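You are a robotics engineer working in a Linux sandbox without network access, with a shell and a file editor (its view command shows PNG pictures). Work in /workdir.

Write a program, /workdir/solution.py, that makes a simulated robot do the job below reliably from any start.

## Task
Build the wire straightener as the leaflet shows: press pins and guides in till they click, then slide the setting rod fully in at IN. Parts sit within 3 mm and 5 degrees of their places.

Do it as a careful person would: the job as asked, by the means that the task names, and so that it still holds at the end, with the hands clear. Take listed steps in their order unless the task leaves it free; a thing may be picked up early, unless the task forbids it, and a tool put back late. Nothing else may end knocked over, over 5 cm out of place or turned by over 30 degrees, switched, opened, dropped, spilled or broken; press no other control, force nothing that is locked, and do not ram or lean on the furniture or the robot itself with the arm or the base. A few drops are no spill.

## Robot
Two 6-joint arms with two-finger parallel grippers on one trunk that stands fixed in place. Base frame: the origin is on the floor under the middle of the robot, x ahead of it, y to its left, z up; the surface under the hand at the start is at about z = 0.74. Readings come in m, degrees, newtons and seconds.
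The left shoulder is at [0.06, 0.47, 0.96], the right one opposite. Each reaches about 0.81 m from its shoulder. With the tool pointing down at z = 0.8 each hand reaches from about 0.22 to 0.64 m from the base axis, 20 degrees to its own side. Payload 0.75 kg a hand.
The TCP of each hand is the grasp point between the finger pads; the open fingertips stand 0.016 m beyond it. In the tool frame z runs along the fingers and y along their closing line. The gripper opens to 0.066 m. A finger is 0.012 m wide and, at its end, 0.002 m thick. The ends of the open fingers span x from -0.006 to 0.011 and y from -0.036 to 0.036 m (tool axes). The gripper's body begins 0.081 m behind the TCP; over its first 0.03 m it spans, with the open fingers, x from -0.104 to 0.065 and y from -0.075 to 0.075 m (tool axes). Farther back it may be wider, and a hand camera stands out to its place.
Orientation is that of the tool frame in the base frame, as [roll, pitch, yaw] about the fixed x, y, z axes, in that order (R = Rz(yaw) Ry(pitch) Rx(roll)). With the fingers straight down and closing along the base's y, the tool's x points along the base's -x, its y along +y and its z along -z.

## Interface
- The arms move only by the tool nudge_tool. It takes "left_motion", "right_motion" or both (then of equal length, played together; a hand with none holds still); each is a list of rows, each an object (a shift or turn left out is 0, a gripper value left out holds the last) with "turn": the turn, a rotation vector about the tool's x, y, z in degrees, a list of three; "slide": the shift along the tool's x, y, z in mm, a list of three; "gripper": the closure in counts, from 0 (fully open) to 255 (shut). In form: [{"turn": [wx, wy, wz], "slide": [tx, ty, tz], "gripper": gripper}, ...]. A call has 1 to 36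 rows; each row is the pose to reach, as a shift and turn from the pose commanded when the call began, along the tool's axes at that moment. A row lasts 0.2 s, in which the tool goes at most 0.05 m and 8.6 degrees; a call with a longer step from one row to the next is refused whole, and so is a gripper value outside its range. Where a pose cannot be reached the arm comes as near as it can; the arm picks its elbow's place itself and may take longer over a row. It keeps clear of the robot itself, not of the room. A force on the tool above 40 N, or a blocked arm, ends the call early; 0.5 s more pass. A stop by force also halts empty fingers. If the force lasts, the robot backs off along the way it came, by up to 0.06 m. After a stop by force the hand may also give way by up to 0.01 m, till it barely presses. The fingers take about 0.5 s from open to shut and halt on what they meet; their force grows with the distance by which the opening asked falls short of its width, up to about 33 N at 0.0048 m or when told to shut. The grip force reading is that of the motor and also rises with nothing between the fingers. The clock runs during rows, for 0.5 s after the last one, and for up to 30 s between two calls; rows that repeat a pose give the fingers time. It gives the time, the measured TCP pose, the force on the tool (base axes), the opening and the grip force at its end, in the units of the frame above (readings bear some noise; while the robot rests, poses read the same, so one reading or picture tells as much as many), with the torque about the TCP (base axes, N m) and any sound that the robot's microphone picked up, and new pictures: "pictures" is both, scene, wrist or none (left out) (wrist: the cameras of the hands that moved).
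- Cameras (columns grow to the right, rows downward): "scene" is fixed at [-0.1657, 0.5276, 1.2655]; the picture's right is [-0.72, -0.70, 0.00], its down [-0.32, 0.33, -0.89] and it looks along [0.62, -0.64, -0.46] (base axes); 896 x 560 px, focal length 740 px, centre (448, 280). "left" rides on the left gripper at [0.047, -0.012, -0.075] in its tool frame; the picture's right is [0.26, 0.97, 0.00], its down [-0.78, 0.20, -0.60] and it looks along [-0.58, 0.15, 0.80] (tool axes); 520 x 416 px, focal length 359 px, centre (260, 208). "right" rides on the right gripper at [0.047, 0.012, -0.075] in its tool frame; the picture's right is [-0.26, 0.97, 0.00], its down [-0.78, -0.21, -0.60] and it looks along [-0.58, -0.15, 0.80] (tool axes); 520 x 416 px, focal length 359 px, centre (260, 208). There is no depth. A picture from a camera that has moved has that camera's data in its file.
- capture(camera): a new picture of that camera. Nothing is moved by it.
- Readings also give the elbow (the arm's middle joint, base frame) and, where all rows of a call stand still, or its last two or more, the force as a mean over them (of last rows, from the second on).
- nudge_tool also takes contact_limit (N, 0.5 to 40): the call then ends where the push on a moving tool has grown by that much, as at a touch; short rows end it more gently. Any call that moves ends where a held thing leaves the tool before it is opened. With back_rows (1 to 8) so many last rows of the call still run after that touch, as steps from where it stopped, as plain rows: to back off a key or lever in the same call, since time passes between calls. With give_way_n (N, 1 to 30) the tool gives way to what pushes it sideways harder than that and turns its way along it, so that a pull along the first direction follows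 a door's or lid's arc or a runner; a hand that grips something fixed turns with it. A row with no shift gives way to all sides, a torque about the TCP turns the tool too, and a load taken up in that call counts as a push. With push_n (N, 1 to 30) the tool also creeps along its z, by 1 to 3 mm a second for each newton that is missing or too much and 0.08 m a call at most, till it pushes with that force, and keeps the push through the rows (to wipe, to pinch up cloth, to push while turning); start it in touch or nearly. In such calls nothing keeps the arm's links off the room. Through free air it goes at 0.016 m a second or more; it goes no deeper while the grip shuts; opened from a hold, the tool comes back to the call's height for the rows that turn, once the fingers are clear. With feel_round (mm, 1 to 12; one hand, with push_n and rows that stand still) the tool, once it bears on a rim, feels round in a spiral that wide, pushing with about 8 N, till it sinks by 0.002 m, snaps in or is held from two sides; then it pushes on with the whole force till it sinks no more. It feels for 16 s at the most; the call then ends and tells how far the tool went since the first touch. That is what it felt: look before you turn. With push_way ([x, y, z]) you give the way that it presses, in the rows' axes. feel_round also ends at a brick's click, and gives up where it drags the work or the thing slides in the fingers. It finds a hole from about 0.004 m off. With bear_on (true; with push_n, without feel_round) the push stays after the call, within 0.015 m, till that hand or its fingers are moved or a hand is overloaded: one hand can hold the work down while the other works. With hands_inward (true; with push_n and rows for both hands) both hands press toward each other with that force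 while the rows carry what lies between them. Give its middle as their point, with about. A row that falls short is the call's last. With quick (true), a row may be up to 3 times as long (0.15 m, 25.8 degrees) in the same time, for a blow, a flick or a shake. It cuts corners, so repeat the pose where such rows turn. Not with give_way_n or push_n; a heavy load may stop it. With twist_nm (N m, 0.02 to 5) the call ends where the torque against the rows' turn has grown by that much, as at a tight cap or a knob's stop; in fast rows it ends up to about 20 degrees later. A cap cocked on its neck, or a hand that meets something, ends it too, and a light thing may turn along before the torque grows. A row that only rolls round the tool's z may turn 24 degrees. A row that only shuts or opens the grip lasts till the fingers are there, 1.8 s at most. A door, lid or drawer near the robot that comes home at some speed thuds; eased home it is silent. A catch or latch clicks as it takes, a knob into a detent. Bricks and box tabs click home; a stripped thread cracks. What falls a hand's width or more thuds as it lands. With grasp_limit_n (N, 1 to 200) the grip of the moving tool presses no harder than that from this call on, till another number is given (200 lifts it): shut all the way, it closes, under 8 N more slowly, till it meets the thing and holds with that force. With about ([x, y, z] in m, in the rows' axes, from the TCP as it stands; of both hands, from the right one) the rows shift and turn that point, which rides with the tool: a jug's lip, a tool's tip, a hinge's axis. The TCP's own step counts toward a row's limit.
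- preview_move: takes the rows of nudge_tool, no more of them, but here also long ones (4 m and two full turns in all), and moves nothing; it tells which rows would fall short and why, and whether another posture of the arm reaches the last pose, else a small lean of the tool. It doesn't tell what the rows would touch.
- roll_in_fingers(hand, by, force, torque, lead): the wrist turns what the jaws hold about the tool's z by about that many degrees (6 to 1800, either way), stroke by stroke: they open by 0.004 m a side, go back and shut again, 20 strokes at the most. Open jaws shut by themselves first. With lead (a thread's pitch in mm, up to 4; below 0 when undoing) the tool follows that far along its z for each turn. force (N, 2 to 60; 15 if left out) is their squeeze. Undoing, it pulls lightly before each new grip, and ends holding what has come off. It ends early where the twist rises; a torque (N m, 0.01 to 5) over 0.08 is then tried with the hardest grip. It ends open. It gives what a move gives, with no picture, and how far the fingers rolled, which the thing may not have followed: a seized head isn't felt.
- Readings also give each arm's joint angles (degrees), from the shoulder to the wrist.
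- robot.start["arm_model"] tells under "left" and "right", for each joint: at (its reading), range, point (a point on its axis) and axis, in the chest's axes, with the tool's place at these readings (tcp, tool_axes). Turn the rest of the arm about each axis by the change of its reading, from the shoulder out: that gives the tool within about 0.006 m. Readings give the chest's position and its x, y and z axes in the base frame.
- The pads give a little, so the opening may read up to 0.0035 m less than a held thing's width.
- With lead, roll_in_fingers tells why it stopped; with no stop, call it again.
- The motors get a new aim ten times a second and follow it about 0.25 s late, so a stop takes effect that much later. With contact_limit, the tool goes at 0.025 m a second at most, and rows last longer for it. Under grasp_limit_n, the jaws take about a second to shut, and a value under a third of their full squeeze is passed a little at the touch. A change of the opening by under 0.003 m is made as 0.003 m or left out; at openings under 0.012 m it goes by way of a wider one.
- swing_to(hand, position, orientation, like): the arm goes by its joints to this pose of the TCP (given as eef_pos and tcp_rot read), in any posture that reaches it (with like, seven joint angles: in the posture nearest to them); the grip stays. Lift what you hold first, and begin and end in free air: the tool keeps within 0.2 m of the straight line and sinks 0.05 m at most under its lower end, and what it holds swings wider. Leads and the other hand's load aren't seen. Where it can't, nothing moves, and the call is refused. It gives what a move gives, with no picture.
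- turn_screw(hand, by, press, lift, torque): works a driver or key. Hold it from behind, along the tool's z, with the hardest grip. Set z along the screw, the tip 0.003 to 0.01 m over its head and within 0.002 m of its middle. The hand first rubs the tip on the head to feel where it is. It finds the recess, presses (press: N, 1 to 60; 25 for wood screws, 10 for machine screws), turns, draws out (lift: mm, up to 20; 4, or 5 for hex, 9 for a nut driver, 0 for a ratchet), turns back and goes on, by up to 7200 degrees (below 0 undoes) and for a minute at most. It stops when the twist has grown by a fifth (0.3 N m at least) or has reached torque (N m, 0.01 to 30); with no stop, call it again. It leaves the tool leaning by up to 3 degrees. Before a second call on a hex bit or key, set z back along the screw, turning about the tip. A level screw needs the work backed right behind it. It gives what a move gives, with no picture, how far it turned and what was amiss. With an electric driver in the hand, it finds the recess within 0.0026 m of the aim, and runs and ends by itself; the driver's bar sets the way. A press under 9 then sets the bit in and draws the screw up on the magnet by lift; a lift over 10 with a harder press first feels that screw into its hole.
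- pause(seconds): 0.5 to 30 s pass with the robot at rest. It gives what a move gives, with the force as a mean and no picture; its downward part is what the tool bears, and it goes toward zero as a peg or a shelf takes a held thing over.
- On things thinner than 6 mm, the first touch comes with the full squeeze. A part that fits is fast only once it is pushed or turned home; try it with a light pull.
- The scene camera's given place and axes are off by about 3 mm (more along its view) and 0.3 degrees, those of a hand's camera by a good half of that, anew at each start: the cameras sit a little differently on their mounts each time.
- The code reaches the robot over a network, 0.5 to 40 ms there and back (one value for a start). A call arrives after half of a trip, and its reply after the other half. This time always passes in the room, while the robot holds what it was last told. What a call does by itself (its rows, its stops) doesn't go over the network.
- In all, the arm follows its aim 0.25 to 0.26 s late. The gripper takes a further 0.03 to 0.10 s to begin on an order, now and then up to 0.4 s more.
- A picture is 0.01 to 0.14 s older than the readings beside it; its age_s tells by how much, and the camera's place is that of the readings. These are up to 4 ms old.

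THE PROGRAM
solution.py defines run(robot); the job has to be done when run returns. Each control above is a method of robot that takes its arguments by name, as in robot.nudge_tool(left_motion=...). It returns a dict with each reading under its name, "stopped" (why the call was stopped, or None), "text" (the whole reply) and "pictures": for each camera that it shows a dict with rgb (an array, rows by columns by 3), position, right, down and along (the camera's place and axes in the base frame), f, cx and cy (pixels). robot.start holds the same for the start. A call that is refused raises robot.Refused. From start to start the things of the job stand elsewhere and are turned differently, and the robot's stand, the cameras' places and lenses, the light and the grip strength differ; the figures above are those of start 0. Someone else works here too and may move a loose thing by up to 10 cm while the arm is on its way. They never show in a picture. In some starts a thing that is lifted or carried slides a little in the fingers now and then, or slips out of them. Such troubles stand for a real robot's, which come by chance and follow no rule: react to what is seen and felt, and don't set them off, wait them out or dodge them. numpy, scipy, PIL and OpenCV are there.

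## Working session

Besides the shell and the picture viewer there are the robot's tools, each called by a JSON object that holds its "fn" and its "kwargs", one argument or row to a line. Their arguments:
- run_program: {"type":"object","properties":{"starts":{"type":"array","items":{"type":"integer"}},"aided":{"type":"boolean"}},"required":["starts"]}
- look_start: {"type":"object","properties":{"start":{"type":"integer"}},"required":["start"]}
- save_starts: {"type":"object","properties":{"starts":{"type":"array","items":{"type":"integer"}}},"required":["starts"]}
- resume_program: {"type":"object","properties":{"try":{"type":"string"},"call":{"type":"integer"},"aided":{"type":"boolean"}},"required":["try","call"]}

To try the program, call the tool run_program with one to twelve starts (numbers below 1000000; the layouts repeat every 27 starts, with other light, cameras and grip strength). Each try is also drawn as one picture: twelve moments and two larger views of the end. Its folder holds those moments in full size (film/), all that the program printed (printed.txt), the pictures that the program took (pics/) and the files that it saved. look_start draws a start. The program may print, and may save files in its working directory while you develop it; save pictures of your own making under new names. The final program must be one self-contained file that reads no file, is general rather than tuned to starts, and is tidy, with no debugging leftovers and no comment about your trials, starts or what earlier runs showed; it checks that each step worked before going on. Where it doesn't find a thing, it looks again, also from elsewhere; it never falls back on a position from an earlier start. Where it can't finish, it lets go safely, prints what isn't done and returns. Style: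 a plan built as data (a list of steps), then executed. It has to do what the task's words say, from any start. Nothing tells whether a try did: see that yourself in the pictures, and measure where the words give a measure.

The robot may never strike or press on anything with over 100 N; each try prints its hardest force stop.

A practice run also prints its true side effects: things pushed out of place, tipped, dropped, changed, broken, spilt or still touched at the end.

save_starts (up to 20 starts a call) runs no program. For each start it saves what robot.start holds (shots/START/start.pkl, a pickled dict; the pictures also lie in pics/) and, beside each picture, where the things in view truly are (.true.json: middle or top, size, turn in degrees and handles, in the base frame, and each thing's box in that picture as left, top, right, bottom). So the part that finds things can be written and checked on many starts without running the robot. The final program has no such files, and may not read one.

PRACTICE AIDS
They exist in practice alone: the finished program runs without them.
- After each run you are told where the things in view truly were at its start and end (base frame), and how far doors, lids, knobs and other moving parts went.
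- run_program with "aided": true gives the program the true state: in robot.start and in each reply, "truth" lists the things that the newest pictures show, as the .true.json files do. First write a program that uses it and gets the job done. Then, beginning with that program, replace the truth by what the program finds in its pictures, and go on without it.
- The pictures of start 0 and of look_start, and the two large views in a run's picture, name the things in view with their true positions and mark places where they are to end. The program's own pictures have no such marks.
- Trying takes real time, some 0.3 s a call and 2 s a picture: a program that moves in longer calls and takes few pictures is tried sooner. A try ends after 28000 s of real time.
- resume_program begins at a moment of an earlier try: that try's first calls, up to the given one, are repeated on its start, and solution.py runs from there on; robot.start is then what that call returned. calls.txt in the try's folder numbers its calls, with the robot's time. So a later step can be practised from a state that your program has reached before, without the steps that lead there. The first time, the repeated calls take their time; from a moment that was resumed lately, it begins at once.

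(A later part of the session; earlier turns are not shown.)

```bash
cd /workdir; cat src/m_work.py
```

```text
# ------------------------------------------------------------------ handling parts

STILL, SLID = (1.5, 0.6, 2, 0.6, 0.6, 0.6), (4, 0.8, 4, 1.5, 14, 1.5)   # spreads of a part in the fingers


@dataclass
class Hold:
    """A part in a hand."""
    arm: Arm
    part: Thing         # in the tool's frame
    width: float
    seat: Seat = None   # the seat that it has entered

    @property
    def thing(self):
        return Thing(self.part.model, self.arm.tool() @ self.part.pose)

    @property
    def shape(self):
        return Shape(carry(self.part.pose, self.part.model.shape.points), self.part.solids)

    def tool_for(self, pose):
        return pose @ invert(self.part.pose)

    def foot(self, pose):
        """The point of the tool frame that is the middle of the part's underside at a pose."""
        heights = carry(pose, self.part.model.shape.points)[:, Z]
        return self.shape.points[heights < heights.min() + 0.5].mean(0)


def squared(approach, held):
    """Where a part ends up in the fingers: as nominal along and about the closing line, else where it lay."""
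    offset = untwist(invert(approach) @ invert(held) @ shift(*PAD))
    return shift(offset[0], 0.0, offset[2]) @ turn(Y, offset[4]) @ shift(*-PAD) @ held


class Handler(Explorer):
    """Picks parts up and puts them down."""

    def __init__(self, robot):
        super().__init__(robot)
        self.hold = None
        self.aimed = []   # the arm with the tool pose that it last went for

    @cached_property
    def planner(self):
        return Planner(self.arms, self.scene)

    def obstacles(self, arm):
        return super().obstacles(arm) + (self.hold.thing.solids if self.hold and self.hold.arm is not arm else [])

    def opening_for(self, arm, tool, width, *without):
        """The opening that leaves as much room outside the fingers as between them and the part."""
        obstacles = self.scene.near(place_of(tool), 150.0, *without)
        extras = np.arange(4.0, 17.0, 2.0)
        gaps = [arm.gaps(moved(tool, 3.0 * UP)[None], width + extra, obstacles)[0] for extra in extras]
        return width + extras[np.argmax(np.minimum(extras / 2, gaps) + 0.01 * extras)]

    def standoff(self, arm, tool):
        """A posture a little way back from a tool pose, from where its camera sees the place."""
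        poses = moved(tool @ shift(z=np.array([-40, -32, -25, -10, 0, 0])), np.outer([0, 8, 14, 28, 30, 20], UP))
        q = arm.joints_for(poses)
        room = np.minimum(arm.gaps(poses, arm.opening, self.obstacles(arm)), 6.0)
        return q[np.argmax(np.where(arm.can_take(q), room, NO) - 0.5 * np.arange(len(q)))]

    def refit(self, thing, view):
        """Corrects a loose part's pose from a close picture; strikes it off the map if it is not there."""
        others = self.scene.near(thing.place, 120.0, thing)
        found = fit_part(thing.model, thing.pose, [view], (2, 2, 0.6, 1.5, 1.5, 4), others, draws=400)
        log('  refit', thing.model.name, place_of(found.pose) - thing.place, '%.2f %d' % (found.support, found.count))  #DBG
        show('refit', [view], thing.model, found.pose, others)  #DBG
        if found.support < thing.model.support - 0.05:
            self.scene.forget(thing)
            raise Missing(thing.place, view)
        before, thing.pose = thing.pose, found.pose
        if angle_between(before[:3, Z], found.pose[:3, Z]) > 25:
            raise Setback("the %s lies otherwise than thought" % thing.model.name)

    def grasp(self, move, locate):
        """Shuts the fingers on a part after a close look at it; gives the hold."""
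        arm, thing = move.arm, move.thing
        self.aimed = [(arm, thing.pose @ move.approach)]
        self.park(self.other(arm))
        self.rig.grip(arm, min(OPEN, move.width + 24.0))
        locate(thing, self.view_from(arm, self.standoff(arm, thing.pose @ move.approach)))
        tool = thing.pose @ move.approach
        askew = abs((move.approach @ move.held)[Y, Y]) < 0.99
        opening = self.opening_for(arm, tool, move.width + 4.0 * askew, thing)
        self.rig.grip(arm, opening)
        self.rig.track(arm, tool @ shift(z=np.array([-24.0, -12.0, 0.0])))
        tolerance = np.array([1.5, 0.25 * (opening - move.width), 1.5])
        miss = self.rig.settle(arm, tool, PAD, tolerance)
        if (abs(miss) >= tolerance).any():
            self.rig.relax(arm)   # a finger may rest on something, and slip off it as it shuts
        if length(miss) > 4.5:
            raise Setback("the fingers do not get to the %s" % thing.model.name)
        self.rig.grip(arm, 0.0)
        log('  gripped %.1f of %.1f from %.1f' % (arm.opening, move.width, opening), miss)  #DBG
        if not -3.0 < arm.opening - move.width < 1.0:
            raise Setback("the fingers missed the %s" % thing.model.name)
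        return Hold(arm, Thing(thing.model, squared(move.approach @ invert(tool) @ arm.tool(), move.held)), move.width)

    def pick(self, move):
        self.hold = self.grasp(move, self.refit)
        self.scene.forget(move.thing)
        self.lift()

    def lift(self):
        arm = self.hold.arm
        self.gauge([self.look(arm, self.rig.glide(arm, moved(arm.tool(), LIFT * UP), picture=True, rests=1))])

    def gauge(self, views, others=(), spread=STILL):
        """Measures how the part sits in the fingers."""
        hold, tool = self.hold, self.hold.arm.tool()
        if hold.arm.opening < 5.0:
            self.hold = None
            raise Missing(hold.thing.place, views[0])
        model, pose = hold.part.model, hold.thing.pose
        found = still = fit(model, pose, views, spread, others, tool, 800)
        pad = tool @ shift(*PAD)
        for angles, draws in (([0.0], 1500), ([-75.0, -50.0, -25.0, 25.0, 50.0, 75.0], 500)):
            for turned in pad @ turn(Y, angles) @ invert(pad) @ pose:
                slid = fit(model, turned, views, SLID, others, tool, draws)
                if slid.count > 24 and slid.support > still.support + 0.12 and slid.merit > found.merit:
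                    found = slid
            if found.support > 0.45 or still.count < 24:
                break
        log('  gauge', untwist(shift(*-PAD) @ invert(tool) @ found.pose @ invert(hold.part.pose) @ shift(*PAD)), '%.2f %.2f %d' % (still.support, found.support, found.count))  #DBG
        show('gauge', views, hold.part.model, found.pose, others)  #DBG
        if found.support > (0.45 if found is still else 0.55):
            hold.part.pose = invert(tool) @ found.pose

    def face(self, way, lift=LIFT):
        """Of the frames that leave the part in hand the same, chooses the best for going a way."""
        hold = self.hold
        turned = self.planner.delivery(hold.arm, hold.part, hold.width, way, lift)
        if turned is None:
            raise Setback("the %s has slid in the fingers" % hold.part.model.name)
        hold.part.pose = hold.part.pose @ invert(turned)
        self.aimed = [(hold.arm, hold.tool_for(way[0][0]))]

    def carry_over(self, pose, height):
        """Takes the part in hand to some height over a pose, and gives a picture from there."""
        hold = self.hold
        return self.view_from(hold.arm, hold.arm.joints_for(moved(hold.tool_for(pose), height * UP)), hold.shape)

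    def put_down(self, stop):
        hold, arm = self.hold, self.hold.arm
        self.face([(stop,)])
        self.gauge([self.carry_over(stop, LIFT)])
        tool, foot = hold.tool_for(stop), hold.foot(stop)
        goal = carry(tool, foot[None])[0]
        self.rig.track(arm, moved(tool, np.outer([14, 3], UP)))
        self.rig.sink(arm, foot, goal[Z] - 2.0)
        thing = Thing(hold.part.model, moved(stop, (arm.point(foot) - goal) * [1, 1, 0]))
        thing.pose = moved(thing.pose, -self.scene.clearance(thing) * UP)
        self.refit(thing, self.release(thing))

    def release(self, thing):
        """Leaves the part in hand, puts it on the map as the given thing, and gives a picture of it."""
        hold, self.hold = self.hold, None
        opening = self.opening_for(hold.arm, hold.arm.tool(), hold.width)
        if hold.seat:
            self.scene.fitted[hold.seat] = thing
        else:
            self.scene.loose.append(thing)
        return self.let_go(hold.arm, opening)

    def let_go(self, arm, opening, away=None):
        """Opens the fingers, after a step away if one is given, draws them back and up, and gives a picture from there."""
        self.rig.relax(arm)
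        if away is not None:
            self.rig.glide(arm, moved(arm.tool(), away), 0.15)
        self.rig.grip(arm, opening)
        tool = arm.tool()
        self.rig.glide(arm, moved(tool @ shift(z=-8.0), 8.0 * UP), 0.15)
        back = self.standoff(arm, moved(tool, 10.0 * UP))
        return self.look(arm, self.rig.follow(arm, back[None], pace=0.3, picture=True, rests=1))

    def come_clear(self):
        """Empties the hand and takes it out from among the parts."""
        hold, arm = self.hold, self.rig.working
        if hold and hold.seat:
            self.release(hold.thing)
        elif hold:
            with suppress(Setback):
                self.park(self.other(hold.arm))
            if hold.thing.place[Z] < BENCH + 60.0:
                with suppress(Setback):
                    self.lift()
            if self.hold:
                self.put_down(self.planner.any_stop(hold.arm, hold.part, hold.width))
        elif arm.point(PAD)[Z] < BENCH + 55.0:
            with suppress(Setback):
                self.let_go(arm, min(OPEN, arm.opening + 7.0))


# ------------------------------------------------------------------ fitting parts into the bed

BED_STILL, BED_PUSHED = (1.5, 1.5, 1.0, 0.3, 0.3, 0.5), (6, 6, 1.0, 0.3, 0.3, 3)
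IN_SEAT, BY_SEAT = (0.4, 0.4, 1.5, 1.5, 1.5, 1), (3, 3, 4, 6, 6, 6)
GENTLY, FIRMLY = (2, 5, 8), (4, 8, 12, 16, 20, 23, 26)   # newtons
TIP = np.array([[0.0, 0.0, -ROD_TIP]])


class Fitter(Handler):
    """Sets parts into the bed and checks them."""

    def __init__(self, robot):
        super().__init__(robot)
        self.presses = Counter()   # how often each part has been pressed
        self.clicked = set()       # the parts that were heard to go home

    def screens(self, *without):
        """What may hide things in the bed from a camera."""
        return self.scene.near(self.scene.bed.place, 200.0, *without) + (self.hold.thing.solids if self.hold else [])

    def sight_bed(self, view, pushed=False):
        """The bed's pose as a camera sees it."""
        scene, whole, others = self.scene, self.scene.assembly(), self.screens(*self.scene.firm())
        found = fit(whole, scene.bed.pose, [view], BED_STILL, others, draws=400)
        if pushed and found.support < 0.6:
            farther = fit(whole, scene.bed.pose, [view], BED_PUSHED, others, draws=1500)
            found = farther if farther.support > found.support + 0.05 else found
        log('  bed', untwist(invert(scene.bed.pose) @ found.pose), '%.2f %d' % (found.support, found.count))  #DBG
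        show('bed', [view], whole, found.pose, others)  #DBG
        if found.support < 0.42:
            raise Setback("the bed is not where it was")
        return found.pose

    def follow_bed(self, view):
        """Like `sight_bed`, and brings the map up to date."""
        bed = self.sight_bed(view, pushed=True)
        self.scene.move_bed(bed)
        return bed

    def anchor(self, view):
        """Follows the bed in a picture, and gives that with its camera moved to agree with the map."""
        bed = self.follow_bed(view)
        return view.shifted(self.scene.bed.pose @ invert(bed))

    def anchored(self, views):
        """Those pictures that show the bed, with their cameras moved to agree with the map."""
        shifted = []
        for view in views:
            with suppress(Setback):
                shifted.append(view.shifted(self.scene.bed.pose @ invert(self.sight_bed(view))))
        return shifted

    def measure(self, seat, views):
        """Looks in anchored pictures for a seat's part, along its way in."""
        thing, home = self.scene.fitted[seat], self.scene.bed.pose @ seat.pose
        heights = (invert(home) @ thing.pose)[Z, 3] + np.arange(-9.0, 9.1, 3.0)
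        found = max((fit_part(seat.model, home @ shift(z=height), views, IN_SEAT, self.screens(thing), home, 60)
                     for height in np.unique(heights.clip(0.0, seat.depth))), key=lambda found: found.merit)
        log('  CHECK', seat.model.name, np.array(seat.stance(invert(self.scene.bed.pose) @ found.pose)), '%.2f %d' % (found.support, found.count), len(views))  #DBG
        show('check', views, seat.model, found.pose, self.screens(thing))  #DBG
        return found

    def judge(self, seat, pose):
        """Notes from its measured pose whether a part is at home, stands proud in its seat, or lies loose."""
        scene, thing = self.scene, self.scene.fitted[seat]
        height, miss, tilt = seat.stance(invert(scene.bed.pose) @ pose)
        if height > seat.depth + 1.0 or miss > 3.0 or tilt > 14.0:
            scene.forget(thing)
            scene.loose.append(Thing(thing.model, pose))
        else:
            at_home = height < seat.leeway and tilt < min(9.0, 300.0 / seat.depth) and (self.presses[thing] or not seat.clicks)
            scene.put(seat, None if at_home else max(height, 0.0))

    def check(self, seat, view):
        """Judges a part that was just left in its seat, from the hand's picture and one from the side."""
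        found = self.measure(seat, [self.anchor(view)] + self.anchored([self.side_view(view.arm)]))
        if found.support < 0.5 or seat.stance(invert(self.scene.bed.pose) @ found.pose)[1] > 2.5:
            raise Missing(place_of(found.pose), view)
        self.judge(seat, found.pose)

    def heard_home(self, seat, clicks):
        """Notes that a part is at home if there has been a click since there were so many; tells whether."""
        if self.rig.clicks > clicks:
            self.scene.put(seat, None)
            self.clicked.add(self.scene.fitted[seat])
        return self.rig.clicks > clicks

    def mouth(self, seat, view, bed):
        """The pose at which a part first meets its seat, going by the part beneath if a picture shows that."""
        pose = bed @ seat.pose @ shift(z=seat.depth)
        if seat.under:
            nominal, others = bed @ seat.under.pose, self.screens(self.scene.fitted[seat.under])
            lean = 4.0 if seat.under.model is BUSH else 1.0
            found = fit(seat.under.model, nominal, [view], (0.7, 0.7, 0.3, lean, lean, 0), others, draws=200)
            log('    under', untwist(invert(nominal) @ found.pose), '%.2f %d' % (found.support, found.count))  #DBG
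            show('under', [view], seat.under.model, found.pose, others)  #DBG
            if found.support > 0.6 and found.count > 20:
                return found.pose @ invert(nominal) @ pose
        return pose

    def cross_check(self, view, side):
        """Settles with a picture from the side how the part in hand is turned; gives the fit in that picture."""
        hold, tool = self.hold, self.hold.arm.tool()
        model, pose = hold.part.model, hold.thing.pose
        others = self.scene.near(hold.thing.place, 200.0)
        offset = place_of(fit(model, pose, [side], (1.5, 1.5, 1.5, 0.8, 2, 0.8), others, tool, 600).pose - pose)
        pivot, angles = tool @ shift(*hold.part.place), np.arange(-15.0, 15.1, 3.0)
        fits = [(fit(model, turned, [view], (1.5, 0.6, 2, 0.6, 0.1, 0.6), (), tool, 60),
                 fit(model, moved(turned, offset), [side], (1, 1, 1, 0.8, 0.1, 0.8), others, tool, 60))
                for turned in pivot @ turn(Y, angles) @ invert(pivot) @ pose]
        supports = np.convolve([own.support + seen.support for own, seen in fits], [0.25, 0.5, 0.25], "same")
        own, seen = fits[np.argmax(supports - 0.004 * abs(angles) - 0.02 * (angles != 0))]
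        log('  cross', angles[np.argmax(supports - 0.004 * abs(angles) - 0.02 * (angles != 0))], (100 * supports).astype(int), place_of(seen.pose - own.pose), '%.2f %d %.2f %d' % (own.support, own.count, seen.support, seen.count))  #DBG
        show('side', [side], model, seen.pose, others)  #DBG
        if own.support > 0.45:
            hold.part.pose = invert(tool) @ own.pose
        return seen

    def sight_entry(self, seat):
        """The tool pose that brings the part in hand to its seat's mouth, from two lines of sight."""
        hold, arm = self.hold, self.hold.arm
        view, side = self.look(arm), self.side_view(arm)
        self.gauge([view])
        part, bed = self.cross_check(view, side), self.follow_bed(view)
        sightings = [(view, hold.thing.pose, bed)]
        if part.support > 0.5 and part.count > 15:
            with suppress(Setback):
                sightings.append((side, part.pose, self.sight_bed(side)))
        sole = shift(z=seat.model.shape.points[:, Z].min())
        ways = [place_of((self.mouth(seat, view, bed) - part) @ sole) for view, part, bed in sightings]
        way = triangulated(np.array(ways), np.array([view.eye - hold.thing.place for view, *_ in sightings]))
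        log('  ENTRY', *ways, way)  #DBG
        pose = bed @ seat.pose @ shift(z=seat.depth)
        return hold.tool_for(moved(pose, place_of((hold.thing.pose - pose) @ sole) + way))

    def land(self, seat):
        """Lowers the part in hand onto its seat's mouth; gives the tool pose there, or None if it is off."""
        arm, tool = self.hold.arm, self.sight_entry(seat)
        foot = self.hold.foot(seat.pose)
        self.rig.aim(arm, tool, foot, 0.6)
        self.rig.sink(arm, foot, carry(tool, foot[None])[0, Z] - 2.6)
        way = carry(tool, foot[None])[0] - arm.point(foot)
        log('  LANDED', seat.model.name, -way, 'tilt %.0f' % angle_between(tool[:3, Z], -UP))  #DBG
        if way[Z] < 2.2:
            tool, foot = self.sight_entry(seat), self.hold.foot(seat.pose)
            way = carry(tool, foot[None])[0] - arm.point(foot)
        return tool if way[Z] > 2.2 or length(way[:2]) < 1.5 else None

    def set_in(self, seat):
        """Lowers the part in hand into its seat, watched by the other hand, and lets go."""
        hold, arm, mouth = self.hold, self.hold.arm, seat.pose @ shift(z=seat.depth)
        self.face(self.planner.way_into(seat), seat.lift)
        view = self.carry_over(self.scene.bed.pose @ mouth, 18.0)
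        self.gauge([view])
        bed, clicks = self.follow_bed(view), self.rig.clicks
        tool, last = hold.tool_for(bed @ mouth), hold.tool_for(bed @ seat.pose @ shift(z=seat.way[0]))
        sight = unit(place_of(tool @ arm.lens() - bed @ mouth))
        self.post(self.other(arm), carry(bed @ mouth @ shift(z=5.0), seat.model.core[::3]),
                  [*arm.joints_for(np.array([moved(tool, 5.0 * UP), last])), self.standoff(arm, moved(last, 10.0 * UP))],
                  lambda rays: length(np.cross(rays, sight)) * (1.0 - 0.3 * (rays[:, Z] > 0.9)))
        for _ in range(5):
            self.rig.hover(arm, tool, hold.foot(mouth))
            self.rig.aim(arm, tool, hold.foot(mouth), 2.0)
            entry = self.land(seat)
            if entry is not None:
                sunk = self.rig.bear_down(arm, entry, hold.foot(mouth), seat.depth - seat.way[0], GENTLY)
                log('  SUNK %.1f of %.1f' % (sunk, seat.depth - seat.way[0]))  #DBG
                if sunk > min(0.6 * seat.depth, 3.4):
                    hold.seat = seat
                    view = self.release(Thing(seat.model, self.scene.bed.pose @ mouth @ shift(z=-min(sunk, seat.depth))))
                    if not self.heard_home(seat, clicks):
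                        self.check(seat, view)
                    return
                tool = entry
        self.rig.hover(arm, tool, hold.foot(mouth))
        raise Setback("the %s does not go in" % seat.model.name)

    def reach_for(self, seat):
        """Brings shut fingertips near a part in its seat; gives the arm, its pose at the touch and the point that touches."""
        arm, tool, tip = self.planner.presser(seat)
        self.aimed, grip = [(arm, tool)], invert(self.scene.bed.pose) @ tool
        self.presses[self.scene.fitted[seat]] += 1
        self.park(self.other(arm))
        self.rig.grip(arm, 36.0)
        bed = self.follow_bed(self.view_from(arm, self.standoff(arm, tool)))
        self.rig.grip(arm, 0.0)
        self.rig.glide(arm, moved(bed @ grip, 16.0 * (bed @ seat.pose)[:3, Z]), 0.2)
        return arm, bed @ grip, tip

    def press(self, seat):
        """Presses an upright part with the shut fingertips; tells whether it clicked."""
        height, clicks = self.scene.left(seat), self.rig.clicks
        arm, tool, tip = self.reach_for(seat)
        self.rig.hover(arm, tool, tip)
        self.rig.aim(arm, tool, tip, 1.0)
        self.rig.sink(arm, tip, carry(tool, tip[None])[0, Z] - height - 2.0)
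        sunk = self.rig.bear_down(arm, tool, tip, height + 8.0, FIRMLY if seat.clicks else GENTLY)
        log('  PRESSED %.1f of %.1f' % (sunk, height), self.rig.clicks - clicks)  #DBG
        self.rig.relax(arm)
        self.rig.glide(arm, moved(arm.tool(), 25.0 * UP), 0.2)
        return self.heard_home(seat, clicks)

    def push_home(self, seat):
        """Pushes the rod the last of its way with the shut fingertips, so that its tip is free to find the far guide."""
        left, out = self.scene.left(seat), (self.scene.bed.pose @ seat.pose)[:3, Z]
        arm, tool, tip = self.reach_for(seat)
        trim = self.rig.track(arm, moved(tool, np.outer([10, 6, 3], out)))
        for goal in np.linspace(0.0, left + 1.5 + self.presses[self.scene.fitted[seat]], int(left / 5) + 3)[1:]:
            trim = self.rig.track(arm, [moved(tool, -goal * out)], trim)
            gone = (carry(tool, tip[None])[0] - arm.point(tip)) @ out
            log('  PUSH %.1f %.1f of %.1f' % (goal, gone, left), self.rig.reply[arm.hand + '_ft_force'] @ out)  #DBG
            if gone < goal - 6.0:
                break
        self.scene.put(seat, max(left - gone, 0.0))
        self.check(seat, self.let_go(arm, 36.0, 10.0 * out))

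    def sight_rod(self, *earlier):
        """Measures the rod in hand from the side, and in earlier pictures given in the tool's frame."""
        hold, tool = self.hold, self.hold.arm.tool()
        views = [self.anchor(self.side_view(hold.arm))] + [view.shifted(tool) for view in earlier]
        self.gauge(views, self.scene.near(self.scene.bed.place, 200.0), (1.5, 1.5, 1.5, 1.2, 1.2, 1.2))
        log('  ROD', np.array(WIRE_PATH.stance(invert(self.scene.bed.pose) @ self.hold.thing.pose)), 'tip', carry(invert(self.scene.bed.pose) @ self.hold.thing.pose, TIP)[0] - [-85, 0, 7.5], 'handle', place_of(invert(self.scene.bed.pose) @ self.hold.thing.pose) - [-100, 0, 7.5], 'bed', self.scene.bed.place[:2], heading(self.scene.bed.pose[:3, X]), self.rig.reply[self.hold.arm.hand + '_ft_force'])  #DBG
        return WIRE_PATH.stance(invert(self.scene.bed.pose) @ hold.thing.pose)

    def rod_tools(self, left):
        """Tool poses that hold the rod on the wire's path at distances from home."""
        return self.hold.tool_for(self.scene.bed.pose @ WIRE_PATH.pose @ shift(z=np.array(left, float)))

    def watch_rod(self, direction):
        """Posts the other hand to look at the rod's way in from about a direction, or from its opposite."""
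        arm, path = self.hold.arm, self.scene.bed.pose @ WIRE_PATH.pose
        postures = [arm.joints, *arm.joints_for(self.rod_tools(np.linspace(0, WIRE_PATH.way[-1], 4)))]
        self.post(self.other(arm), carry(path, np.outer([0, 20, 45, 70], UP)), postures,
                  lambda rays: 3.0 * abs(rays @ unit(direction)))

    def thread(self, seat):
        """Puts the tip of the rod in hand into the first guide, then slides the rod in."""
        hold, arm = self.hold, self.hold.arm
        self.face(self.planner.way_into(seat), seat.lift)
        self.gauge([self.carry_over(self.scene.bed.pose @ seat.pose @ shift(z=seat.way[-1]), 15.0)])
        for _ in range(4):
            self.watch_rod(self.scene.bed.pose[:3, Y])
            view = self.anchor(self.side_view(arm))
            self.watch_rod(np.cross(self.scene.bed.pose[:3, X], view.eye - self.scene.bed.place))
            first, trim = view.shifted(invert(arm.tool())), 0.0
            for ahead in (26, 14, 6):
                self.sight_rod(first)
                trim = self.rig.track(arm, self.rod_tools([seat.depth + ahead]), trim)
            self.sight_rod(first)
            self.rig.settle(arm, self.rod_tools(seat.depth + 6), carry(hold.part.pose, TIP)[0], 1.2)
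            trim = self.rig.track(arm, self.rod_tools(seat.depth + np.array([1, -4, -10])), trim)
            left, miss, _ = self.sight_rod(first)
            if left < seat.depth - 6.0 and miss < 2.5:
                hold.seat = seat
                return self.slide((0.0, 10.0, 20.0), trim)
            self.rig.track(arm, self.rod_tools(seat.depth + np.array([10, 30])))
        raise Setback("the rod does not go in")

    def rod_left(self):
        """How far the rod in hand is from home, with the bed sighted anew."""
        view = self.anchor(self.side_view(self.hold.arm))  #DBG
        show('slide', [view], ROD, self.hold.thing.pose, self.scene.near(self.scene.bed.place, 200.0))  #DBG
        log('  ROD', np.array(WIRE_PATH.stance(invert(self.scene.bed.pose) @ self.hold.thing.pose)), 'tip', carry(invert(self.scene.bed.pose) @ self.hold.thing.pose, TIP)[0] - [-85, 0, 7.5], 'handle', place_of(invert(self.scene.bed.pose) @ self.hold.thing.pose) - [-100, 0, 7.5], 'bed', self.scene.bed.place[:2], heading(self.scene.bed.pose[:3, X]), self.rig.reply[self.hold.arm.hand + '_ft_force'])  #DBG
        self.follow_bed(self.side_view(self.hold.arm))  #FINAL
        return WIRE_PATH.stance(invert(self.scene.bed.pose) @ self.hold.thing.pose)[0]

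    def slide(self, run_ups, trim=0.0):
        """Slides the rod in hand between the rollers, with a new run where it sticks, and lets go short of the far guide."""
        hold, left, last = self.hold, self.rod_left(), WIRE_PATH.way[0]
        for run_up in run_ups:
            if run_up:
                left = min(max(left, last) + run_up, WIRE_PATH.depth - 10.0)
                trim = self.rig.track(hold.arm, self.rod_tools([left]))
            before = np.inf
            while last + 6.0 < left < before - 1.0:
                trim = self.rig.track(hold.arm, self.rod_tools(np.linspace(left, max(left - 32.0, last), 3)[1:]), trim)
                left, before = self.rod_left(), left
            if left < last + 6.0:
                break
        self.check(hold.seat, self.release(hold.thing))
        self.park(self.other(hold.arm))

    def slide_anew(self, seat):
        """Takes the rod again where it sticks in the bed, draws it back a little and slides it in."""
        thing = self.scene.fitted[seat]
        move = self.planner.regrip(thing, [(thing.pose, thing), (self.planner.way_into(seat)[0][0], thing)])
        if move.worth == NO:
            self.presses[thing] = 0
            raise Setback("the rod cannot be taken again")
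        self.hold = self.grasp(move, self.refit)
        self.hold.seat, self.hold.part.pose = seat, invert(move.arm.tool()) @ thing.pose
        self.scene.forget(thing)
        self.watch_rod(self.scene.bed.pose[:3, Y])
        self.slide((15.0, 25.0))
```

```bash
cd /workdir; cat src/h_find.py
```

```text
# ------------------------------------------------------------------ finding things

KIT = {ROD: 1, BUSH: 5, GUIDE: 2, ROLLER: 5, PIN: 5}
LYING, LEANING = (1.5, 1.5, 0.3, 0.7, 0.7, 4), (1.5, 1.5, 1.5, 7, 7, 5)   # spreads about a first guess


def best_views(views, point, others, count):
    """The nearest, steepest views that show a point."""
    probes = point + lattice((-8, 8), (-8, 8), (4,))
    views = sorted(views, key=lambda view: length(view.eye - point) / view.focal / (0.6 + unit(view.eye - point)[Z]))
    return list(islice((view for view in views if view.shows(probes, others).sum() >= 3), count))


@cache
def sketch(model, direction):
    """Some of a small model's edges as seen from a direction, and how many each stands for."""
    edges = model.outline(250.0 * unit(np.array(direction, float)))
    thinning = 1 + len(edges) // 40
    return edges[::thinning], thinning


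def scan(model, poses, offsets, views, slack):
    """How well the model's edges agree with the views at each pose, shifted by each offset."""
    total, count = 0.0, 0
    middle = place_of(poses).mean(0)
    for view in views:
        eyes = carry(invert(poses), view.eye[None])[:, 0]
        sketches = [sketch(model, tuple(direction)) for direction in np.rint(6 * unit(eyes))]
        points, tangents = map(np.vstack, zip(*(posed(pose, edges) for pose, (edges, _) in zip(poses, sketches))))
        pixels, normals = (array.astype(np.float32) for array in view.normals(points, tangents))
        shifts = (view.project(middle + offsets) - view.project(middle[None])).astype(np.float32)
        sizes, weights = np.array([(len(edges), thinning) for edges, thinning in sketches]).T
        scores = view.agreement(pixels + shifts[:, None], normals, slack * view.focal / length(view.eye - middle))
        total += np.add.reduceat(scores, np.cumsum(sizes) - sizes, axis=1) * weights
        count += sizes * weights
    return ((total - 0.1 * count) / np.sqrt(count)).T


def painted(seen, model):
    """How much the paints seen in several views are a model's; other foreign ones count a little."""
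    worth = np.array([0] + [1.0 if paint in model.paints else 0.0 if paint in ("bench", "blue") else 0.25
                            for paint in PAINTS], np.float32)
    return worth[seen].sum(0) / ((seen > 0).sum(0, np.float32) + 1.0)


def square(reach, step):
    steps = np.arange(-(reach // step), reach // step + 1) * step
    return lattice(steps, steps, [0])


class Scene:
    """What stands and lies where."""

    def __init__(self, trays):
        self.trays = [Thing(model, pose) for model, pose in zip(TRAYS, trays)]
        self.middle = place_of(trays).mean(0) * [1, 1, 0] + BENCH * UP
        self.station = self.leaflet = self.stand = self.bed = None
        self.loose = []
        self.fitted = {}      # seat -> the part that stands in it
        self.seated = set()   # the seats whose part is at home

    def work(self):
        """The bed with what stands in it."""
        return [self.bed, *self.fitted.values()]

    def things(self):
        known = self.trays + [self.station, self.leaflet, self.stand] + self.work() + self.loose
        return [thing for thing in known if thing is not None]

    def firm(self):
        """The bed with the parts whose place in it is certain."""
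        return [self.bed, *(thing for seat, thing in self.fitted.items() if seat in self.seated)]

    def assembly(self):
        return Assembly([Thing(thing.model, invert(self.bed.pose) @ thing.pose) for thing in self.firm()])

    def put(self, seat, height):
        """Notes how far from home the part in a seat stands; None if it is at home."""
        self.fitted[seat].pose = self.bed.pose @ seat.pose @ shift(z=height or 0.0)
        self.seated = self.seated | {seat} if height is None else self.seated - {seat}

    def left(self, seat):
        """How far from home the part in a seat stands."""
        return seat.stance(invert(self.bed.pose) @ self.fitted[seat].pose)[0]

    def move_bed(self, pose):
        """Puts the bed, level on the bench, and its parts at another place on the map."""
        before, self.bed.pose = self.bed.pose, flat_pose(*place_of(pose)[:2], BED_TOP, heading(pose[:3, X]))
        for thing in self.fitted.values():
            thing.pose = self.bed.pose @ invert(before) @ thing.pose

    def imagined(self, bed):
        """The scene as it would be with the bed at another pose and no part left lying about."""
        scene = copy(self)
        scene.loose, scene.bed = [], copy(self.bed)
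        scene.fitted = {seat: copy(thing) for seat, thing in self.fitted.items()}
        scene.move_bed(bed)
        return scene

    def forget(self, thing):
        self.loose = [other for other in self.loose if other is not thing]
        self.fitted = {seat: other for seat, other in self.fitted.items() if other is not thing}
        self.seated &= set(self.fitted)

    def solids(self, *without):
        return [solid for thing in self.things() if thing not in without for solid in thing.solids] + [TRUNK]

    def near(self, point, reach, *without):
        return [solid for solid in self.solids(*without) if solid.distance(point) < reach]

    def ground(self, points):
        """The height of the top that a part would lie on at each point."""
        heights = np.full(points.shape[:-1], BENCH)
        for thing in self.trays + [self.stand, self.bed]:
            if thing is not None:
                top = thing.solids[0].corners[:, Z].max()
                over = thing.solids[0].distance(points * [1, 1, 0] + (top - 1) * UP) < 0
                heights[over] = np.maximum(heights[over], top)
        return heights

    def clearance(self, thing):
        """How far a part is above the top that it would lie on."""
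        return carry(thing.pose, thing.model.shape.points)[:, Z].min() - self.ground(thing.place[None])[0]

    def ours(self, points, margin):
        """Which points lie over this station's part of the bench, by a margin."""
        level = points * [1, 1, 0] + BENCH * UP
        x, y, _ = np.moveaxis(carry(invert(self.station.pose), level), -1, 0)
        return ((x > margin) & (x < 500 - margin) & (y < -margin) & (y > -650 + max(margin, 0))
                & (self.leaflet.solids[0].distance(level) > max(margin, 3.0)))

    def find_furniture(self, model, views, offset, reach, yaws):
        """The bench or the leaflet, which stand somewhere about the trays."""
        poses, offsets = flat_pose(*(self.middle + offset), yaws), square(reach, 5.0)
        others = self.solids()
        scores = np.zeros((len(poses), len(offsets)))
        for view in views:
            edges = sighted(model, poses[len(poses) // 2], view, others)[::2]
            for score, pose in zip(scores, poses):
                points, tangents = posed(pose, edges)
                score += view.agreement(view.project(points + offsets[:, None]),
                                        view.normals(points, tangents)[1], 6.0).sum(-1)
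        i, j = np.unravel_index(scores.argmax(), scores.shape)
        found = fit(model, moved(poses[i], offsets[j]), views, (4, 4, 0, 0, 0, 1), others, draws=300)
        return Thing(model, found.pose) if found.support > 0.4 else None

    def find_block(self, model, views, z, looks=None):
        """The bed or the rod's stand, by its paint and by its outline, or that of `looks`."""
        plan = Plan(self.middle[X] + np.array([-170, 170]), self.middle[Y] + np.array([-260, 260]), 4.0, 110.0)
        corners = model.solids[0].corners
        points = plan.points(z + corners[:, Z].max())
        share = painted(np.array([view.paint_at(points) for view in views]), model)
        for tray in self.trays:
            share[tray.solids[0].distance(points * [1, 1, 0] + (BENCH + 8) * UP) < 4] = 0.0
        half = corners.max(0)
        inside = lattice(np.linspace(-1, 1, 15) * (half[X] - 4), np.linspace(-1, 1, 5) * (half[Y] - 4), [0])
        around = rectangle(0, 0, 0, half[X] + 7, half[Y] + 7, 14)[:, :3]
        weights = np.concatenate([np.ones(len(inside)), -np.ones(len(around))])
        _, (x, y, yaw) = plan.match(share, np.vstack([inside, around]), np.arange(0.0, 180.0, 3.0), weights)
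        others = self.near(np.array([x, y, BENCH]), 150.0, self.stand, *self.work())
        views = best_views(views, np.array([x, y, BED_TOP + 10]), others, 6)
        found = max((fit(looks or model, flat_pose(x, y, z, yaw + turned), views, (4, 4, 0, 0, 0, 2), others, draws=400)
                     for turned in (0, 180)), key=lambda found: found.merit)
        return Thing(model, found.pose) if found.support > 0.4 else None

    def find_rod(self, views):
        """Looks for the rod in the forks of its stand."""
        views = best_views(views, self.stand.place + 30.0 * UP, (), 8)
        found = max((fit(ROD, self.stand.pose @ flat_pose(0, 0, 30, yaw) @ shift(x=96) @ turn(Y, 90), views,
                         (6, 0.5, 0.3, 0, 0.1, 0.3), self.stand.solids, self.stand.pose, 300) for yaw in (0, 180)),
                    key=lambda found: found.merit)
        handle = painted(np.array([view.paint_at(carry(found.pose, ROD.core)) for view in views]), ROD)
        if found.support > ROD.support and handle.mean() > 0.4:
            self.loose.append(Thing(ROD, found.pose))

    def refind_bed(self, views):
        """Looks for the bed with its parts, first where it was; tells whether it was seen."""
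        others = self.solids(*self.firm())
        found = fit(self.assembly(), self.bed.pose, best_views(views, self.bed.place + 30.0 * UP, others, 4),
                    (6, 6, 0.5, 0.1, 0.1, 3), others, draws=1500)
        log('  refind bed', untwist(invert(self.bed.pose) @ found.pose), '%.2f %d' % (found.support, found.count))  #DBG
        bed = found if found.support > 0.5 else self.find_block(BED, views, BED_TOP, self.assembly())
        if bed:
            self.move_bed(bed.pose)
        return bed is not None

    def weed(self, views):
        """Strikes loose parts off the map that the pictures show not to be there."""
        for thing in self.loose:
            others = self.near(thing.place, 120.0, thing)
            found = fit(thing.model, thing.pose, best_views(views, thing.place, others, 3), LYING, others, draws=120)
            if found.count > 60 and found.support < thing.model.support - 0.12:
                log('  weeded', thing.model.name, thing.place, '%.2f %d' % (found.support, found.count))  #DBG
                self.forget(thing)

    def missing(self, model):
        return max(0, KIT[model] - sum(thing.model is model for thing in self.things()))


class Search:
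    """Finds missing parts in the colours that nothing on the map accounts for."""

    def __init__(self, scene, views, middle, reach, hunch=0.0):
        """Searches within `reach` of the middle, which itself has the promise `hunch` whatever its colours."""
        self.scene, self.views = scene, views
        plan = Plan(middle[X] + np.array([-1, 1]) * min(reach, 280), middle[Y] + np.array([-reach, reach]), 3.0, 0)
        self.floor = plan.points(0.0)
        self.floor[..., Z] = scene.ground(self.floor)
        self.points = self.floor + np.array([6.0, 15.0, 26.0])[:, None, None, None] * UP
        self.open = scene.ours(self.floor, -5.0)
        self.hunches = np.maximum(hunch * (length((self.floor - middle)[..., :2]) < 25.0),
                                  0.22 * (self.floor[..., Z] == BED_TOP))
        self.seen = np.array([view.paint_at(self.points) for view in views])
        for view, seen in zip(views, self.seen):
            foreign = seen > PAINT_NUMBERS["blue"]
            behind = self.behind(view, self.points[foreign])
            seen[foreign] *= scene.ours(behind, 2.0) & ~scene.bed.solids[0].hides(view.eye, behind, 1.5)
        for thing in scene.things():
            if thing.model in KIT:
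                self.account_for(thing)

    @staticmethod
    def behind(view, points):
        """Where the rays through points meet the bench."""
        return view.eye + (points - view.eye) * (BENCH - view.eye[Z]) / (points - view.eye)[:, Z:]

    def account_for(self, thing):
        for solid in thing.solids:
            self.open &= solid.distance(self.floor * [1, 1, 0] + solid.centre[Z] * UP) > 4.0
            near = length(self.floor - solid.centre) < solid.radius + 45.0
            for view, seen in zip(self.views, self.seen):
                foreign = near & (seen > PAINT_NUMBERS["blue"])
                if foreign.any():
                    seen[foreign] *= ~solid.hides(view.eye, self.behind(view, self.points[foreign]), 2.5)

    def promise(self, model):
        """How much each place looks like a kind of part."""
        share = np.max([blur(layer, 1.2) for layer in painted(self.seen, model)], 0)
        return np.maximum(share, self.hunches) * self.open

    def identify(self, models, point, leaning):
        """The kind and pose of a part near a point that best explain the pictures."""
        others = self.scene.near(point, 70.0)
        views, offsets = best_views(self.views, point, others, 5), square(15, 3.0)
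        grounds = np.unique(self.scene.ground(point + square(24, 8.0)))
        guesses = []
        for model in models if views else ():
            step = np.degrees(4.0 / max(length(model.shape.points).max(), 15.0))
            for (height, tilt, roll, period), ground in product(model.leanings if leaning else model.rests, grounds):
                yaws = np.linspace(0, period, int(np.ceil(period / step)), endpoint=False)
                poses = flat_pose(point[X], point[Y], ground + height, yaws) @ turn(Y, tilt) @ turn(Z, roll)
                scores = scan(model, poses, offsets, views[:3], 2.0)
                i, j = np.unravel_index(scores.argmax(), scores.shape)
                guesses.append((scores[i, j], model, moved(poses[i], offsets[j])))
        guesses.sort(key=lambda guess: -guess[0])
        best = None, Fit(None, 0.0, 0)
        for score, model, pose in guesses[:3 + leaning]:
            if score > max(0.8 * guesses[0][0], 1.0):
                found = fit_part(model, pose, views, LEANING if leaning else LYING, others, draws=120 + 200 * leaning)
                colour = painted(np.array([view.paint_at(carry(found.pose, model.core)) for view in views]), model)
                if found.count > 60 and colour.mean() > 0.2 and found.merit > best[1].merit:
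                    best = model, found
        return best

    def adopt(self, model, pose):
        rivals = [solid for thing in self.scene.things() if thing.model in KIT for solid in thing.solids]
        if self.scene.missing(model) > 0 and all(solid.distance(place_of(pose)) > 3.0 for solid in rivals):
            self.scene.loose.append(Thing(model, pose))
            self.account_for(self.scene.loose[-1])
            return True
        return False

    def run(self, patience=40):
        """Puts what it finds on the map, trying the most promising places first."""
        doubtful, promises = [], {}
        while len(doubtful) < patience:
            promises = promises or {model: self.promise(model) for model in KIT if self.scene.missing(model)}
            if not promises:
                break
            promise = np.max(list(promises.values()), 0) * self.open
            cell = np.unravel_index(promise.argmax(), promise.shape)
            if promise[cell] < 0.2:
                break
            point = self.floor[cell] + 10.0 * UP
            self.open &= length(self.floor - self.floor[cell]) > 14.0
            models = [model for model in promises if promises[model][cell] > 0.6 * promise[cell]]
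            model, found = self.identify(models, point, False)
            if promise[cell] > 0.55 and (model is None or found.support < model.support + 0.15):
                other, leaning = self.identify(models, point, True)
                if leaning.support > found.support + 0.07:
                    model, found = other, leaning
            log('   search',point,'%.2f'%promise[cell],model and model.name,'%.2f %d'%(found.support,found.count))  #DBG
            if model and found.support > model.support + 0.05 and self.adopt(model, found.pose):
                promises = {}
            else:
                doubtful.append((model, found))
        for model, found in sorted(doubtful, key=lambda pair: -pair[1].merit):
            if model and found.support > model.support:
                self.adopt(model, found.pose)
```

```bash
cd /workdir; cat src/e_models.py
```

```text
# ------------------------------------------------------------------ the things on the bench

def edged(edges, first, second, chamfer=0.0):
    """Edges with the normals of the two faces that meet there and the width of their chamfer."""
    columns = [np.broadcast_to(column, (len(edges), 3)) for column in (first, second)]
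    return np.hstack([edges, *columns, np.full((len(edges), 1), chamfer)])


def rim(radius, z, side, end, chamfer=0.0, count=24):
    """A round edge between a wall (facing out: 1, in: -1) and an end (up: 1, down: -1)."""
    edges = circle(0, 0, z, radius, count)
    return edged(edges, side * edges[:, :3] * [1, 1, 0] / radius, end * UP, chamfer)


def drawn(edges, normal=UP):
    """Edges that lie within one face."""
    return edged(edges, normal, normal)


def block(half, step, chamfer=0.0):
    """The twelve edges of a block about the origin."""
    axes, edges = np.eye(3), []
    for k in range(3):
        along, count = axes[k] * (half[k] - chamfer), max(2, round(2 * half[k] / step))
        for i, j in zip(*combinations((1, -1), (1, -1))):
            first, second = i * axes[k - 1], j * axes[k - 2]
            middle = (first + second) * half
            edges.append(edged(line(middle - along, middle + along, count), first, second, chamfer))
    return np.vstack(edges)


def placed(pose, edges):
    result = edges.copy()
    result[:, :3] = carry(pose, edges[:, :3])
    result[:, 3:12] = (edges[:, 3:12].reshape(-1, 3) @ pose[:3, :3].T).reshape(-1, 9)
    return result


@dataclass(eq=False)
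class Model:
    """What a kind of thing looks like and what room it takes."""
    name: str
    solids: list
    edges: np.ndarray
    barrels: tuple = ()   # radius, two heights and point count of each round wall about z
    paints: tuple = ()
    rests: tuple = ()     # ways to lie on a level top: height, tilt, roll, and the yaw that repeats it
    support: float = 0.5  # from which a fit to it counts
    bore: tuple = ()      # radius and half length of a bore along z

    @cached_property
    def shape(self):
        return Shape(np.vstack([solid.corners for solid in self.solids]), self.solids)

    @cached_property
    def core(self):
        """Points just inside the material."""
        return (self.edges[:, :3] - 1.5 * (self.edges[:, 6:9] + self.edges[:, 9:12]))[::3]

    @cached_property
    def leanings(self):
        """Ways to lean on something, given like the rests."""
        tilts = {"pin": (35, 50, 65, 95, 110, 125, 145), "guide": range(22, 180, 22), "rod": (82, 94, 100)}
        return [(-carry(turn(Y, tilt) @ turn(Z, roll), self.shape.points)[:, Z].min(), tilt, roll, 360)
                for tilt in tilts.get(self.name, (15, 30, 45, 60, 75))
                for roll in ((0, 45, 90, 135) if self.name == "guide" else (0,))]

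    def outline(self, eye):
        """Points and tangents of the edges that an eye in the model's frame sees."""
        corners, tangents, first, second = (self.edges[:, k:k + 3] for k in (0, 3, 6, 9))
        chamfer, rays = self.edges[:, 12], unit(eye - corners)
        on_first, on_second = (rays * first).sum(-1), (rays * second).sum(-1)
        on_chamfer = 0.7 * (on_first + on_second)
        single = chamfer * on_chamfer < 0.004 * length(eye - corners)
        middle = np.where((on_first > 0) & (on_second > 0), 0.5, (on_first > 0) == (on_chamfer > 0))
        edges = []
        for share, chosen in ((middle[:, None], single & (np.maximum(on_first, on_second) > 0.12)),
                              (0.0, ~single), (1.0, ~single)):
            points = corners - chamfer[:, None] * (share * first + (1 - share) * second)
            edges.append(np.hstack([points, tangents, corners])[chosen])
        for radius, low, high, count in self.barrels:
            if length(eye[:2]) > radius + 0.2 * abs(eye[Z]):
                for side in (1, -1):
                    angle = np.arctan2(eye[Y], eye[X]) + side * np.arccos(radius / length(eye[:2]))
                    x, y = radius * np.cos(angle), radius * np.sin(angle)
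                    contour = line((x, y, low), (x, y, high), count)
                    edges.append(np.hstack([contour, contour[:, :3]]))
        edges = np.vstack(edges)
        for solid in self.solids:
            edges = edges[~solid.hides(eye, edges[:, 6:], -0.3)]
        return np.vstack([edges[:, :6], self.far_rim(eye)]) if self.bore else edges[:, :6]

    def far_rim(self, eye):
        """What the eye sees of the bore's far end by looking through it."""
        radius, half = self.bore
        far = circle(0, 0, -np.sign(eye[Z]) * half, radius, 20)
        near = far[:, :3] + (eye - far[:, :3]) * 2 * half / (abs(eye[Z]) + half)
        return far[length(near[:, :2]) < radius - 0.4]


def blocks(name, extents, step):
    """A model made of boxes."""
    edges = [placed(shift(*np.mean(extent, 1)), block(np.diff(extent)[:, 0] / 2, step)) for extent in extents]
    return Model(name, [box(*extent) for extent in extents], np.vstack(edges))


BUSH = Model("bush", [drum(8, (-10, 10))],
             np.vstack([rim(radius, 10 * end, side, end, chamfer, count) for end in (1, -1)
                        for radius, side, chamfer, count in ((8, 1, 0.75, 24), (5.15, -1, 0.7, 16))]),
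             ((8, -9, 9, 8),), ("bronze", "orange"), ((10, 0, 0, 1), (8, 90, 0, 180)), 0.55, (5.15, 9.3))
ROLLER = Model("roller", [drum(17, (-7.5, 7.5), 24)],
               np.vstack([rim(radius, 7.5 * end, side, end, chamfer, count) for end in (1, -1)
                          for radius, side, chamfer, count in ((17, 1, 0.45, 36), (8.2, -1, 0.75, 20))]),
               ((17, 4, 7, 2), (17, -7, -4, 2)), ("plain",), ((7.5, 0, 0, 1), (17, 90, 0, 180)), 0.6, (8.2, 6.75))
PIN = Model("pin", [drum(11, (10, 20)), drum(5, (-20, 10), 10)],
            np.vstack([rim(10.8, 20, 1, 1, 0.6, 28), rim(10.8, 10, 1, -1, 0.5, 28), rim(5, -20, 1, -1, 1.0, 12)]),
            ((10.8, 10.5, 19, 4), (5, -16, 9, 11)), ("plain",), ((8.8, 79, 0, 360), (8, 0, 0, 1), (20, 180, 0, 1)))
WIRE_HOLE = shift(z=4.5)
GUIDE = Model("guide", [box((-6, 6), (-9, 9), (-13.4, 13.2))],
              np.vstack([placed(shift(z=-0.15), block(np.array([6, 9, 13.3]), 2.6, 0.35))] + [
                  placed(WIRE_HOLE @ turn(Y, 90 * side), drawn(circle(0, 0, 6, 5.5, 24))) for side in (1, -1)] + [
                  placed(turn(Z, yaw), drawn(line((x, -y, -4.5), (x, y, -4.5), 9), (1.0, 0.0, 0.0)))
                  for yaw, x, y in ((0, 6, 9), (90, 9, 6), (180, 6, 9), (270, 9, 6))]), (), ("brass",),
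              ((6, 90, 0, 360), (13.4, 0, 0, 180), (9, 90, 90, 360), (13.2, 180, 0, 180)))
GUIDE_FOOT = lattice([0], (-5, 0, 5), (-8, -11))
ROD_TIP = 193.0
ROD = Model("rod", [drum(6.5, (-15, 15))] + [drum(2, zs, 6) for zs in pairwise(np.linspace(-ROD_TIP, -15, 9))],
            np.vstack([rim(6.4, 15, 1, 1, 0.8, 20), rim(6.4, -15, 1, -1, 0.8, 20), rim(2, -ROD_TIP, 1, -1, 0.5, 6)]),
            ((6.4, -14, 14, 10), (2, -186, -16, 30)), ("red",), ((6.5, 88.5, 0, 360),), 0.45)

ROW = 17.25
HOLES = [(-50.0, ROW), (-25.0, -ROW), (0.0, ROW), (25.0, -ROW), (50.0, ROW)]
SLOTS = (-79.0, 79.0)
BED_TOP = BENCH + 22.0
BED = Model("bed", [box((-90, 90), (-36, 36), (-22, 0))],
            np.vstack([placed(shift(z=-11), block(np.array([90, 36, 11]), 7.0, 0.5))]
                      + [drawn(circle(x, y, 0, 9.0, 20)) for x, y in HOLES]
                      + [drawn(rectangle(x, 0, 0, 7.1, 10.1, 3.5)) for x in SLOTS]), (), ("orange", "bronze"))
TRAYS = [blocks("tray", [((-x, x), (-y, y), (-16, 0))], 10.0) for x, y in TRAY_SIZES]
STAND = blocks("stand", [((-72, 72), (-24, 24), (0, 8)), ((53, 62), (-12, 12), (8, 32)),
                         ((-62, -53), (-12, 12), (8, 32))], 5.0)
STAND.paints = ("blue",)

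# The bench from its near left corner, with the next station's tray, parts and leaflet.
STATION = blocks("station", [((50, 350), (-785, -653), (0, 16))], 14.0)
STATION.edges = np.vstack([STATION.edges, drawn(line((0, 0, 0), (420, 0, 0), 30)),
                           drawn(line((0, 0, 0), (0, -700, 0), 45))])
STATION.solids += [box((0, 900), (-1500, 0), (-200, 0)), box((58, 342), (-1100, -663), (16, 48)),
                   box((295, 350), (-778, -728), (16, 155)), box((385, 600), (-1200, -685), (0, 270))]
LEAFLET = Model("leaflet",
                [Solid([[x, y, z] for y in (-210, 210) for x, z in ((0, 0), (0, 4.5), (146, 262.5), (200, 0))])],
                placed(shift(z=4.5) @ turn(Y, 29.5), drawn(np.vstack(
                    [line((0, -210, 0), (0, 210, 0), 30)]
                    + [line((0, y, 0), (0, y, 150), 20) for y in (-210, 210)]), (-1.0, 0.0, 0.0))))


@dataclass(eq=False)
class Thing:
    model: Model
    pose: np.ndarray

    @property
    def place(self):
        return place_of(self.pose)

    @property
    def solids(self):
        return [solid.at(self.pose) for solid in self.model.solids]


@dataclass
class Assembly:
    """Things that stand fixed to each other and are fitted to pictures as one."""
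    members: list

    def outline(self, eye):
        solids = [(thing, solid) for thing in self.members for solid in thing.solids]
        edges = []
        for thing in self.members:
            own = np.hstack(posed(thing.pose, thing.model.outline(carry(invert(thing.pose), eye[None])[0])))
            for owner, solid in solids:
                if owner is not thing:
                    own = own[~solid.hides(eye, own[:, :3], -0.3)]
            edges.append(own)
        return np.vstack(edges)


def sighted(model, pose, view, others):
    """The model's edges that a view shows, in the model's frame."""
    edges = model.outline(carry(invert(pose), view.eye[None])[0])
    return edges[view.shows(carry(pose, edges[:, :3]), others)]


def agreement(view, poses, edges, slack):
    """How well the picture's edges run within `slack` mm of a model's, summed for each pose."""
    scale = view.focal / length(view.eye - place_of(poses[0]))
    return view.agreement(*view.normals(*posed(poses, edges)), slack * scale).sum(-1)


@dataclass
class Fit:
    pose: np.ndarray
    support: float   # the share of the edges in view that were found
    count: int       # how many edge points were in view

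    @property
    def merit(self):
        return (self.support - 0.3) * np.sqrt(self.count)


def fit(model, pose, views, spread, others=(), axes=None, draws=0):
    """The pose near a given one at which the model's edges lie on those of the pictures.

    `spread` tells how far the pose may be off, along and about `axes` (the base axes if left out).
    """
    pivot = shift(*place_of(pose))
    if axes is not None:
        pivot[:3, :3] = axes[:3, :3]
    spread = np.maximum(spread, 1e-3)
    known = {}

    def poses(rows):
        return pivot @ twist(rows) @ invert(pivot) @ pose

    def edges_at(x):
        if not known or abs((x - known["at"]) * [1, 1, 1, 0.5, 0.5, 0.5]).max() > 1.5:
            edges = {view: sighted(model, poses(x), view, others) for view in views}
            known.update(at=x, edges={view: seen for view, seen in edges.items() if len(seen) >= 6})
        return known["edges"]

    def misfit(rows):
        moves = poses(rows)
        return np.concatenate([((view.project(carry(moves, points)) - pixels) * normals).sum(-1)
                               for view, points, pixels, normals in matches], -1)

    starts = np.zeros((1, 6))
    edges = edges_at(starts[0])
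    if not edges:
        return Fit(pose, 0.0, 0)
    if draws:
        noise = np.random.default_rng(0).normal(size=(draws, 6))
        noise[0] = 0.0
        for narrowing, kept in ((1.0, 6), (0.35, 4), (0.12, 2)):
            guesses = (starts[:, None] + narrowing * spread * noise[:draws // len(starts)]).reshape(-1, 6)
            scores = sum(agreement(view, poses(guesses), seen[::1 + len(seen) // 50], 0.5 * narrowing * spread[:3].max())
                         for view, seen in edges.items())
            starts = guesses[np.argsort(-scores)[:kept]]
            edges = edges_at(starts[0]) or edges
    best = Fit(pose, 0.0, 0)
    for x in starts:
        for reach in (4.0, 2.5, 1.5):
            edges = edges_at(x)
            matches = []
            for view, seen in edges.items():
                pixels, normals = view.normals(*posed(poses(x), seen))
                offset, clarity = view.edge_search(pixels, normals, reach)
                found = clarity > 0.25
                matches.append((view, seen[found, :3], (pixels + offset[:, None] * normals)[found], normals[found]))
            if not matches:
                break
            x, _, left = solve(misfit, spread, x, 0.3 + reach / 4, 2)
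        else:
            count = sum(map(len, edges.values()))
            support = np.exp(-0.5 * left ** 2).sum() / count
            if support > best.support:
                best = Fit(poses(x), support, count)
    return best


def fit_part(model, pose, views, spread, others=(), axes=None, draws=0):
    """Like `fit`; a guide whose hole is in view is also tried end for end, about its middle and about that hole."""
    def merit(found):
        foot = carry(found.pose, GUIDE_FOOT)
        paints = [paint for view in views for paint in view.paint_at(foot)[view.shows(foot, others)] if paint]
        return found.merit + 3.0 * (paints.count(PAINT_NUMBERS["brass"]) + 1) / (len(paints) + 2)

    found = fit(model, pose, views, spread, others, axes, draws)
    if model is GUIDE and any(abs(unit(view.eye - place_of(pose)) @ found.pose[:3, X]) > 0.3 for view in views):
        flipped = max((fit(model, found.pose @ pivot @ turn(X, 180) @ invert(pivot), views, spread, others, axes)
                       for pivot in (np.eye(4), WIRE_HOLE)), key=merit)
        return flipped if merit(flipped) > merit(found) + 0.5 else found
    return found
```

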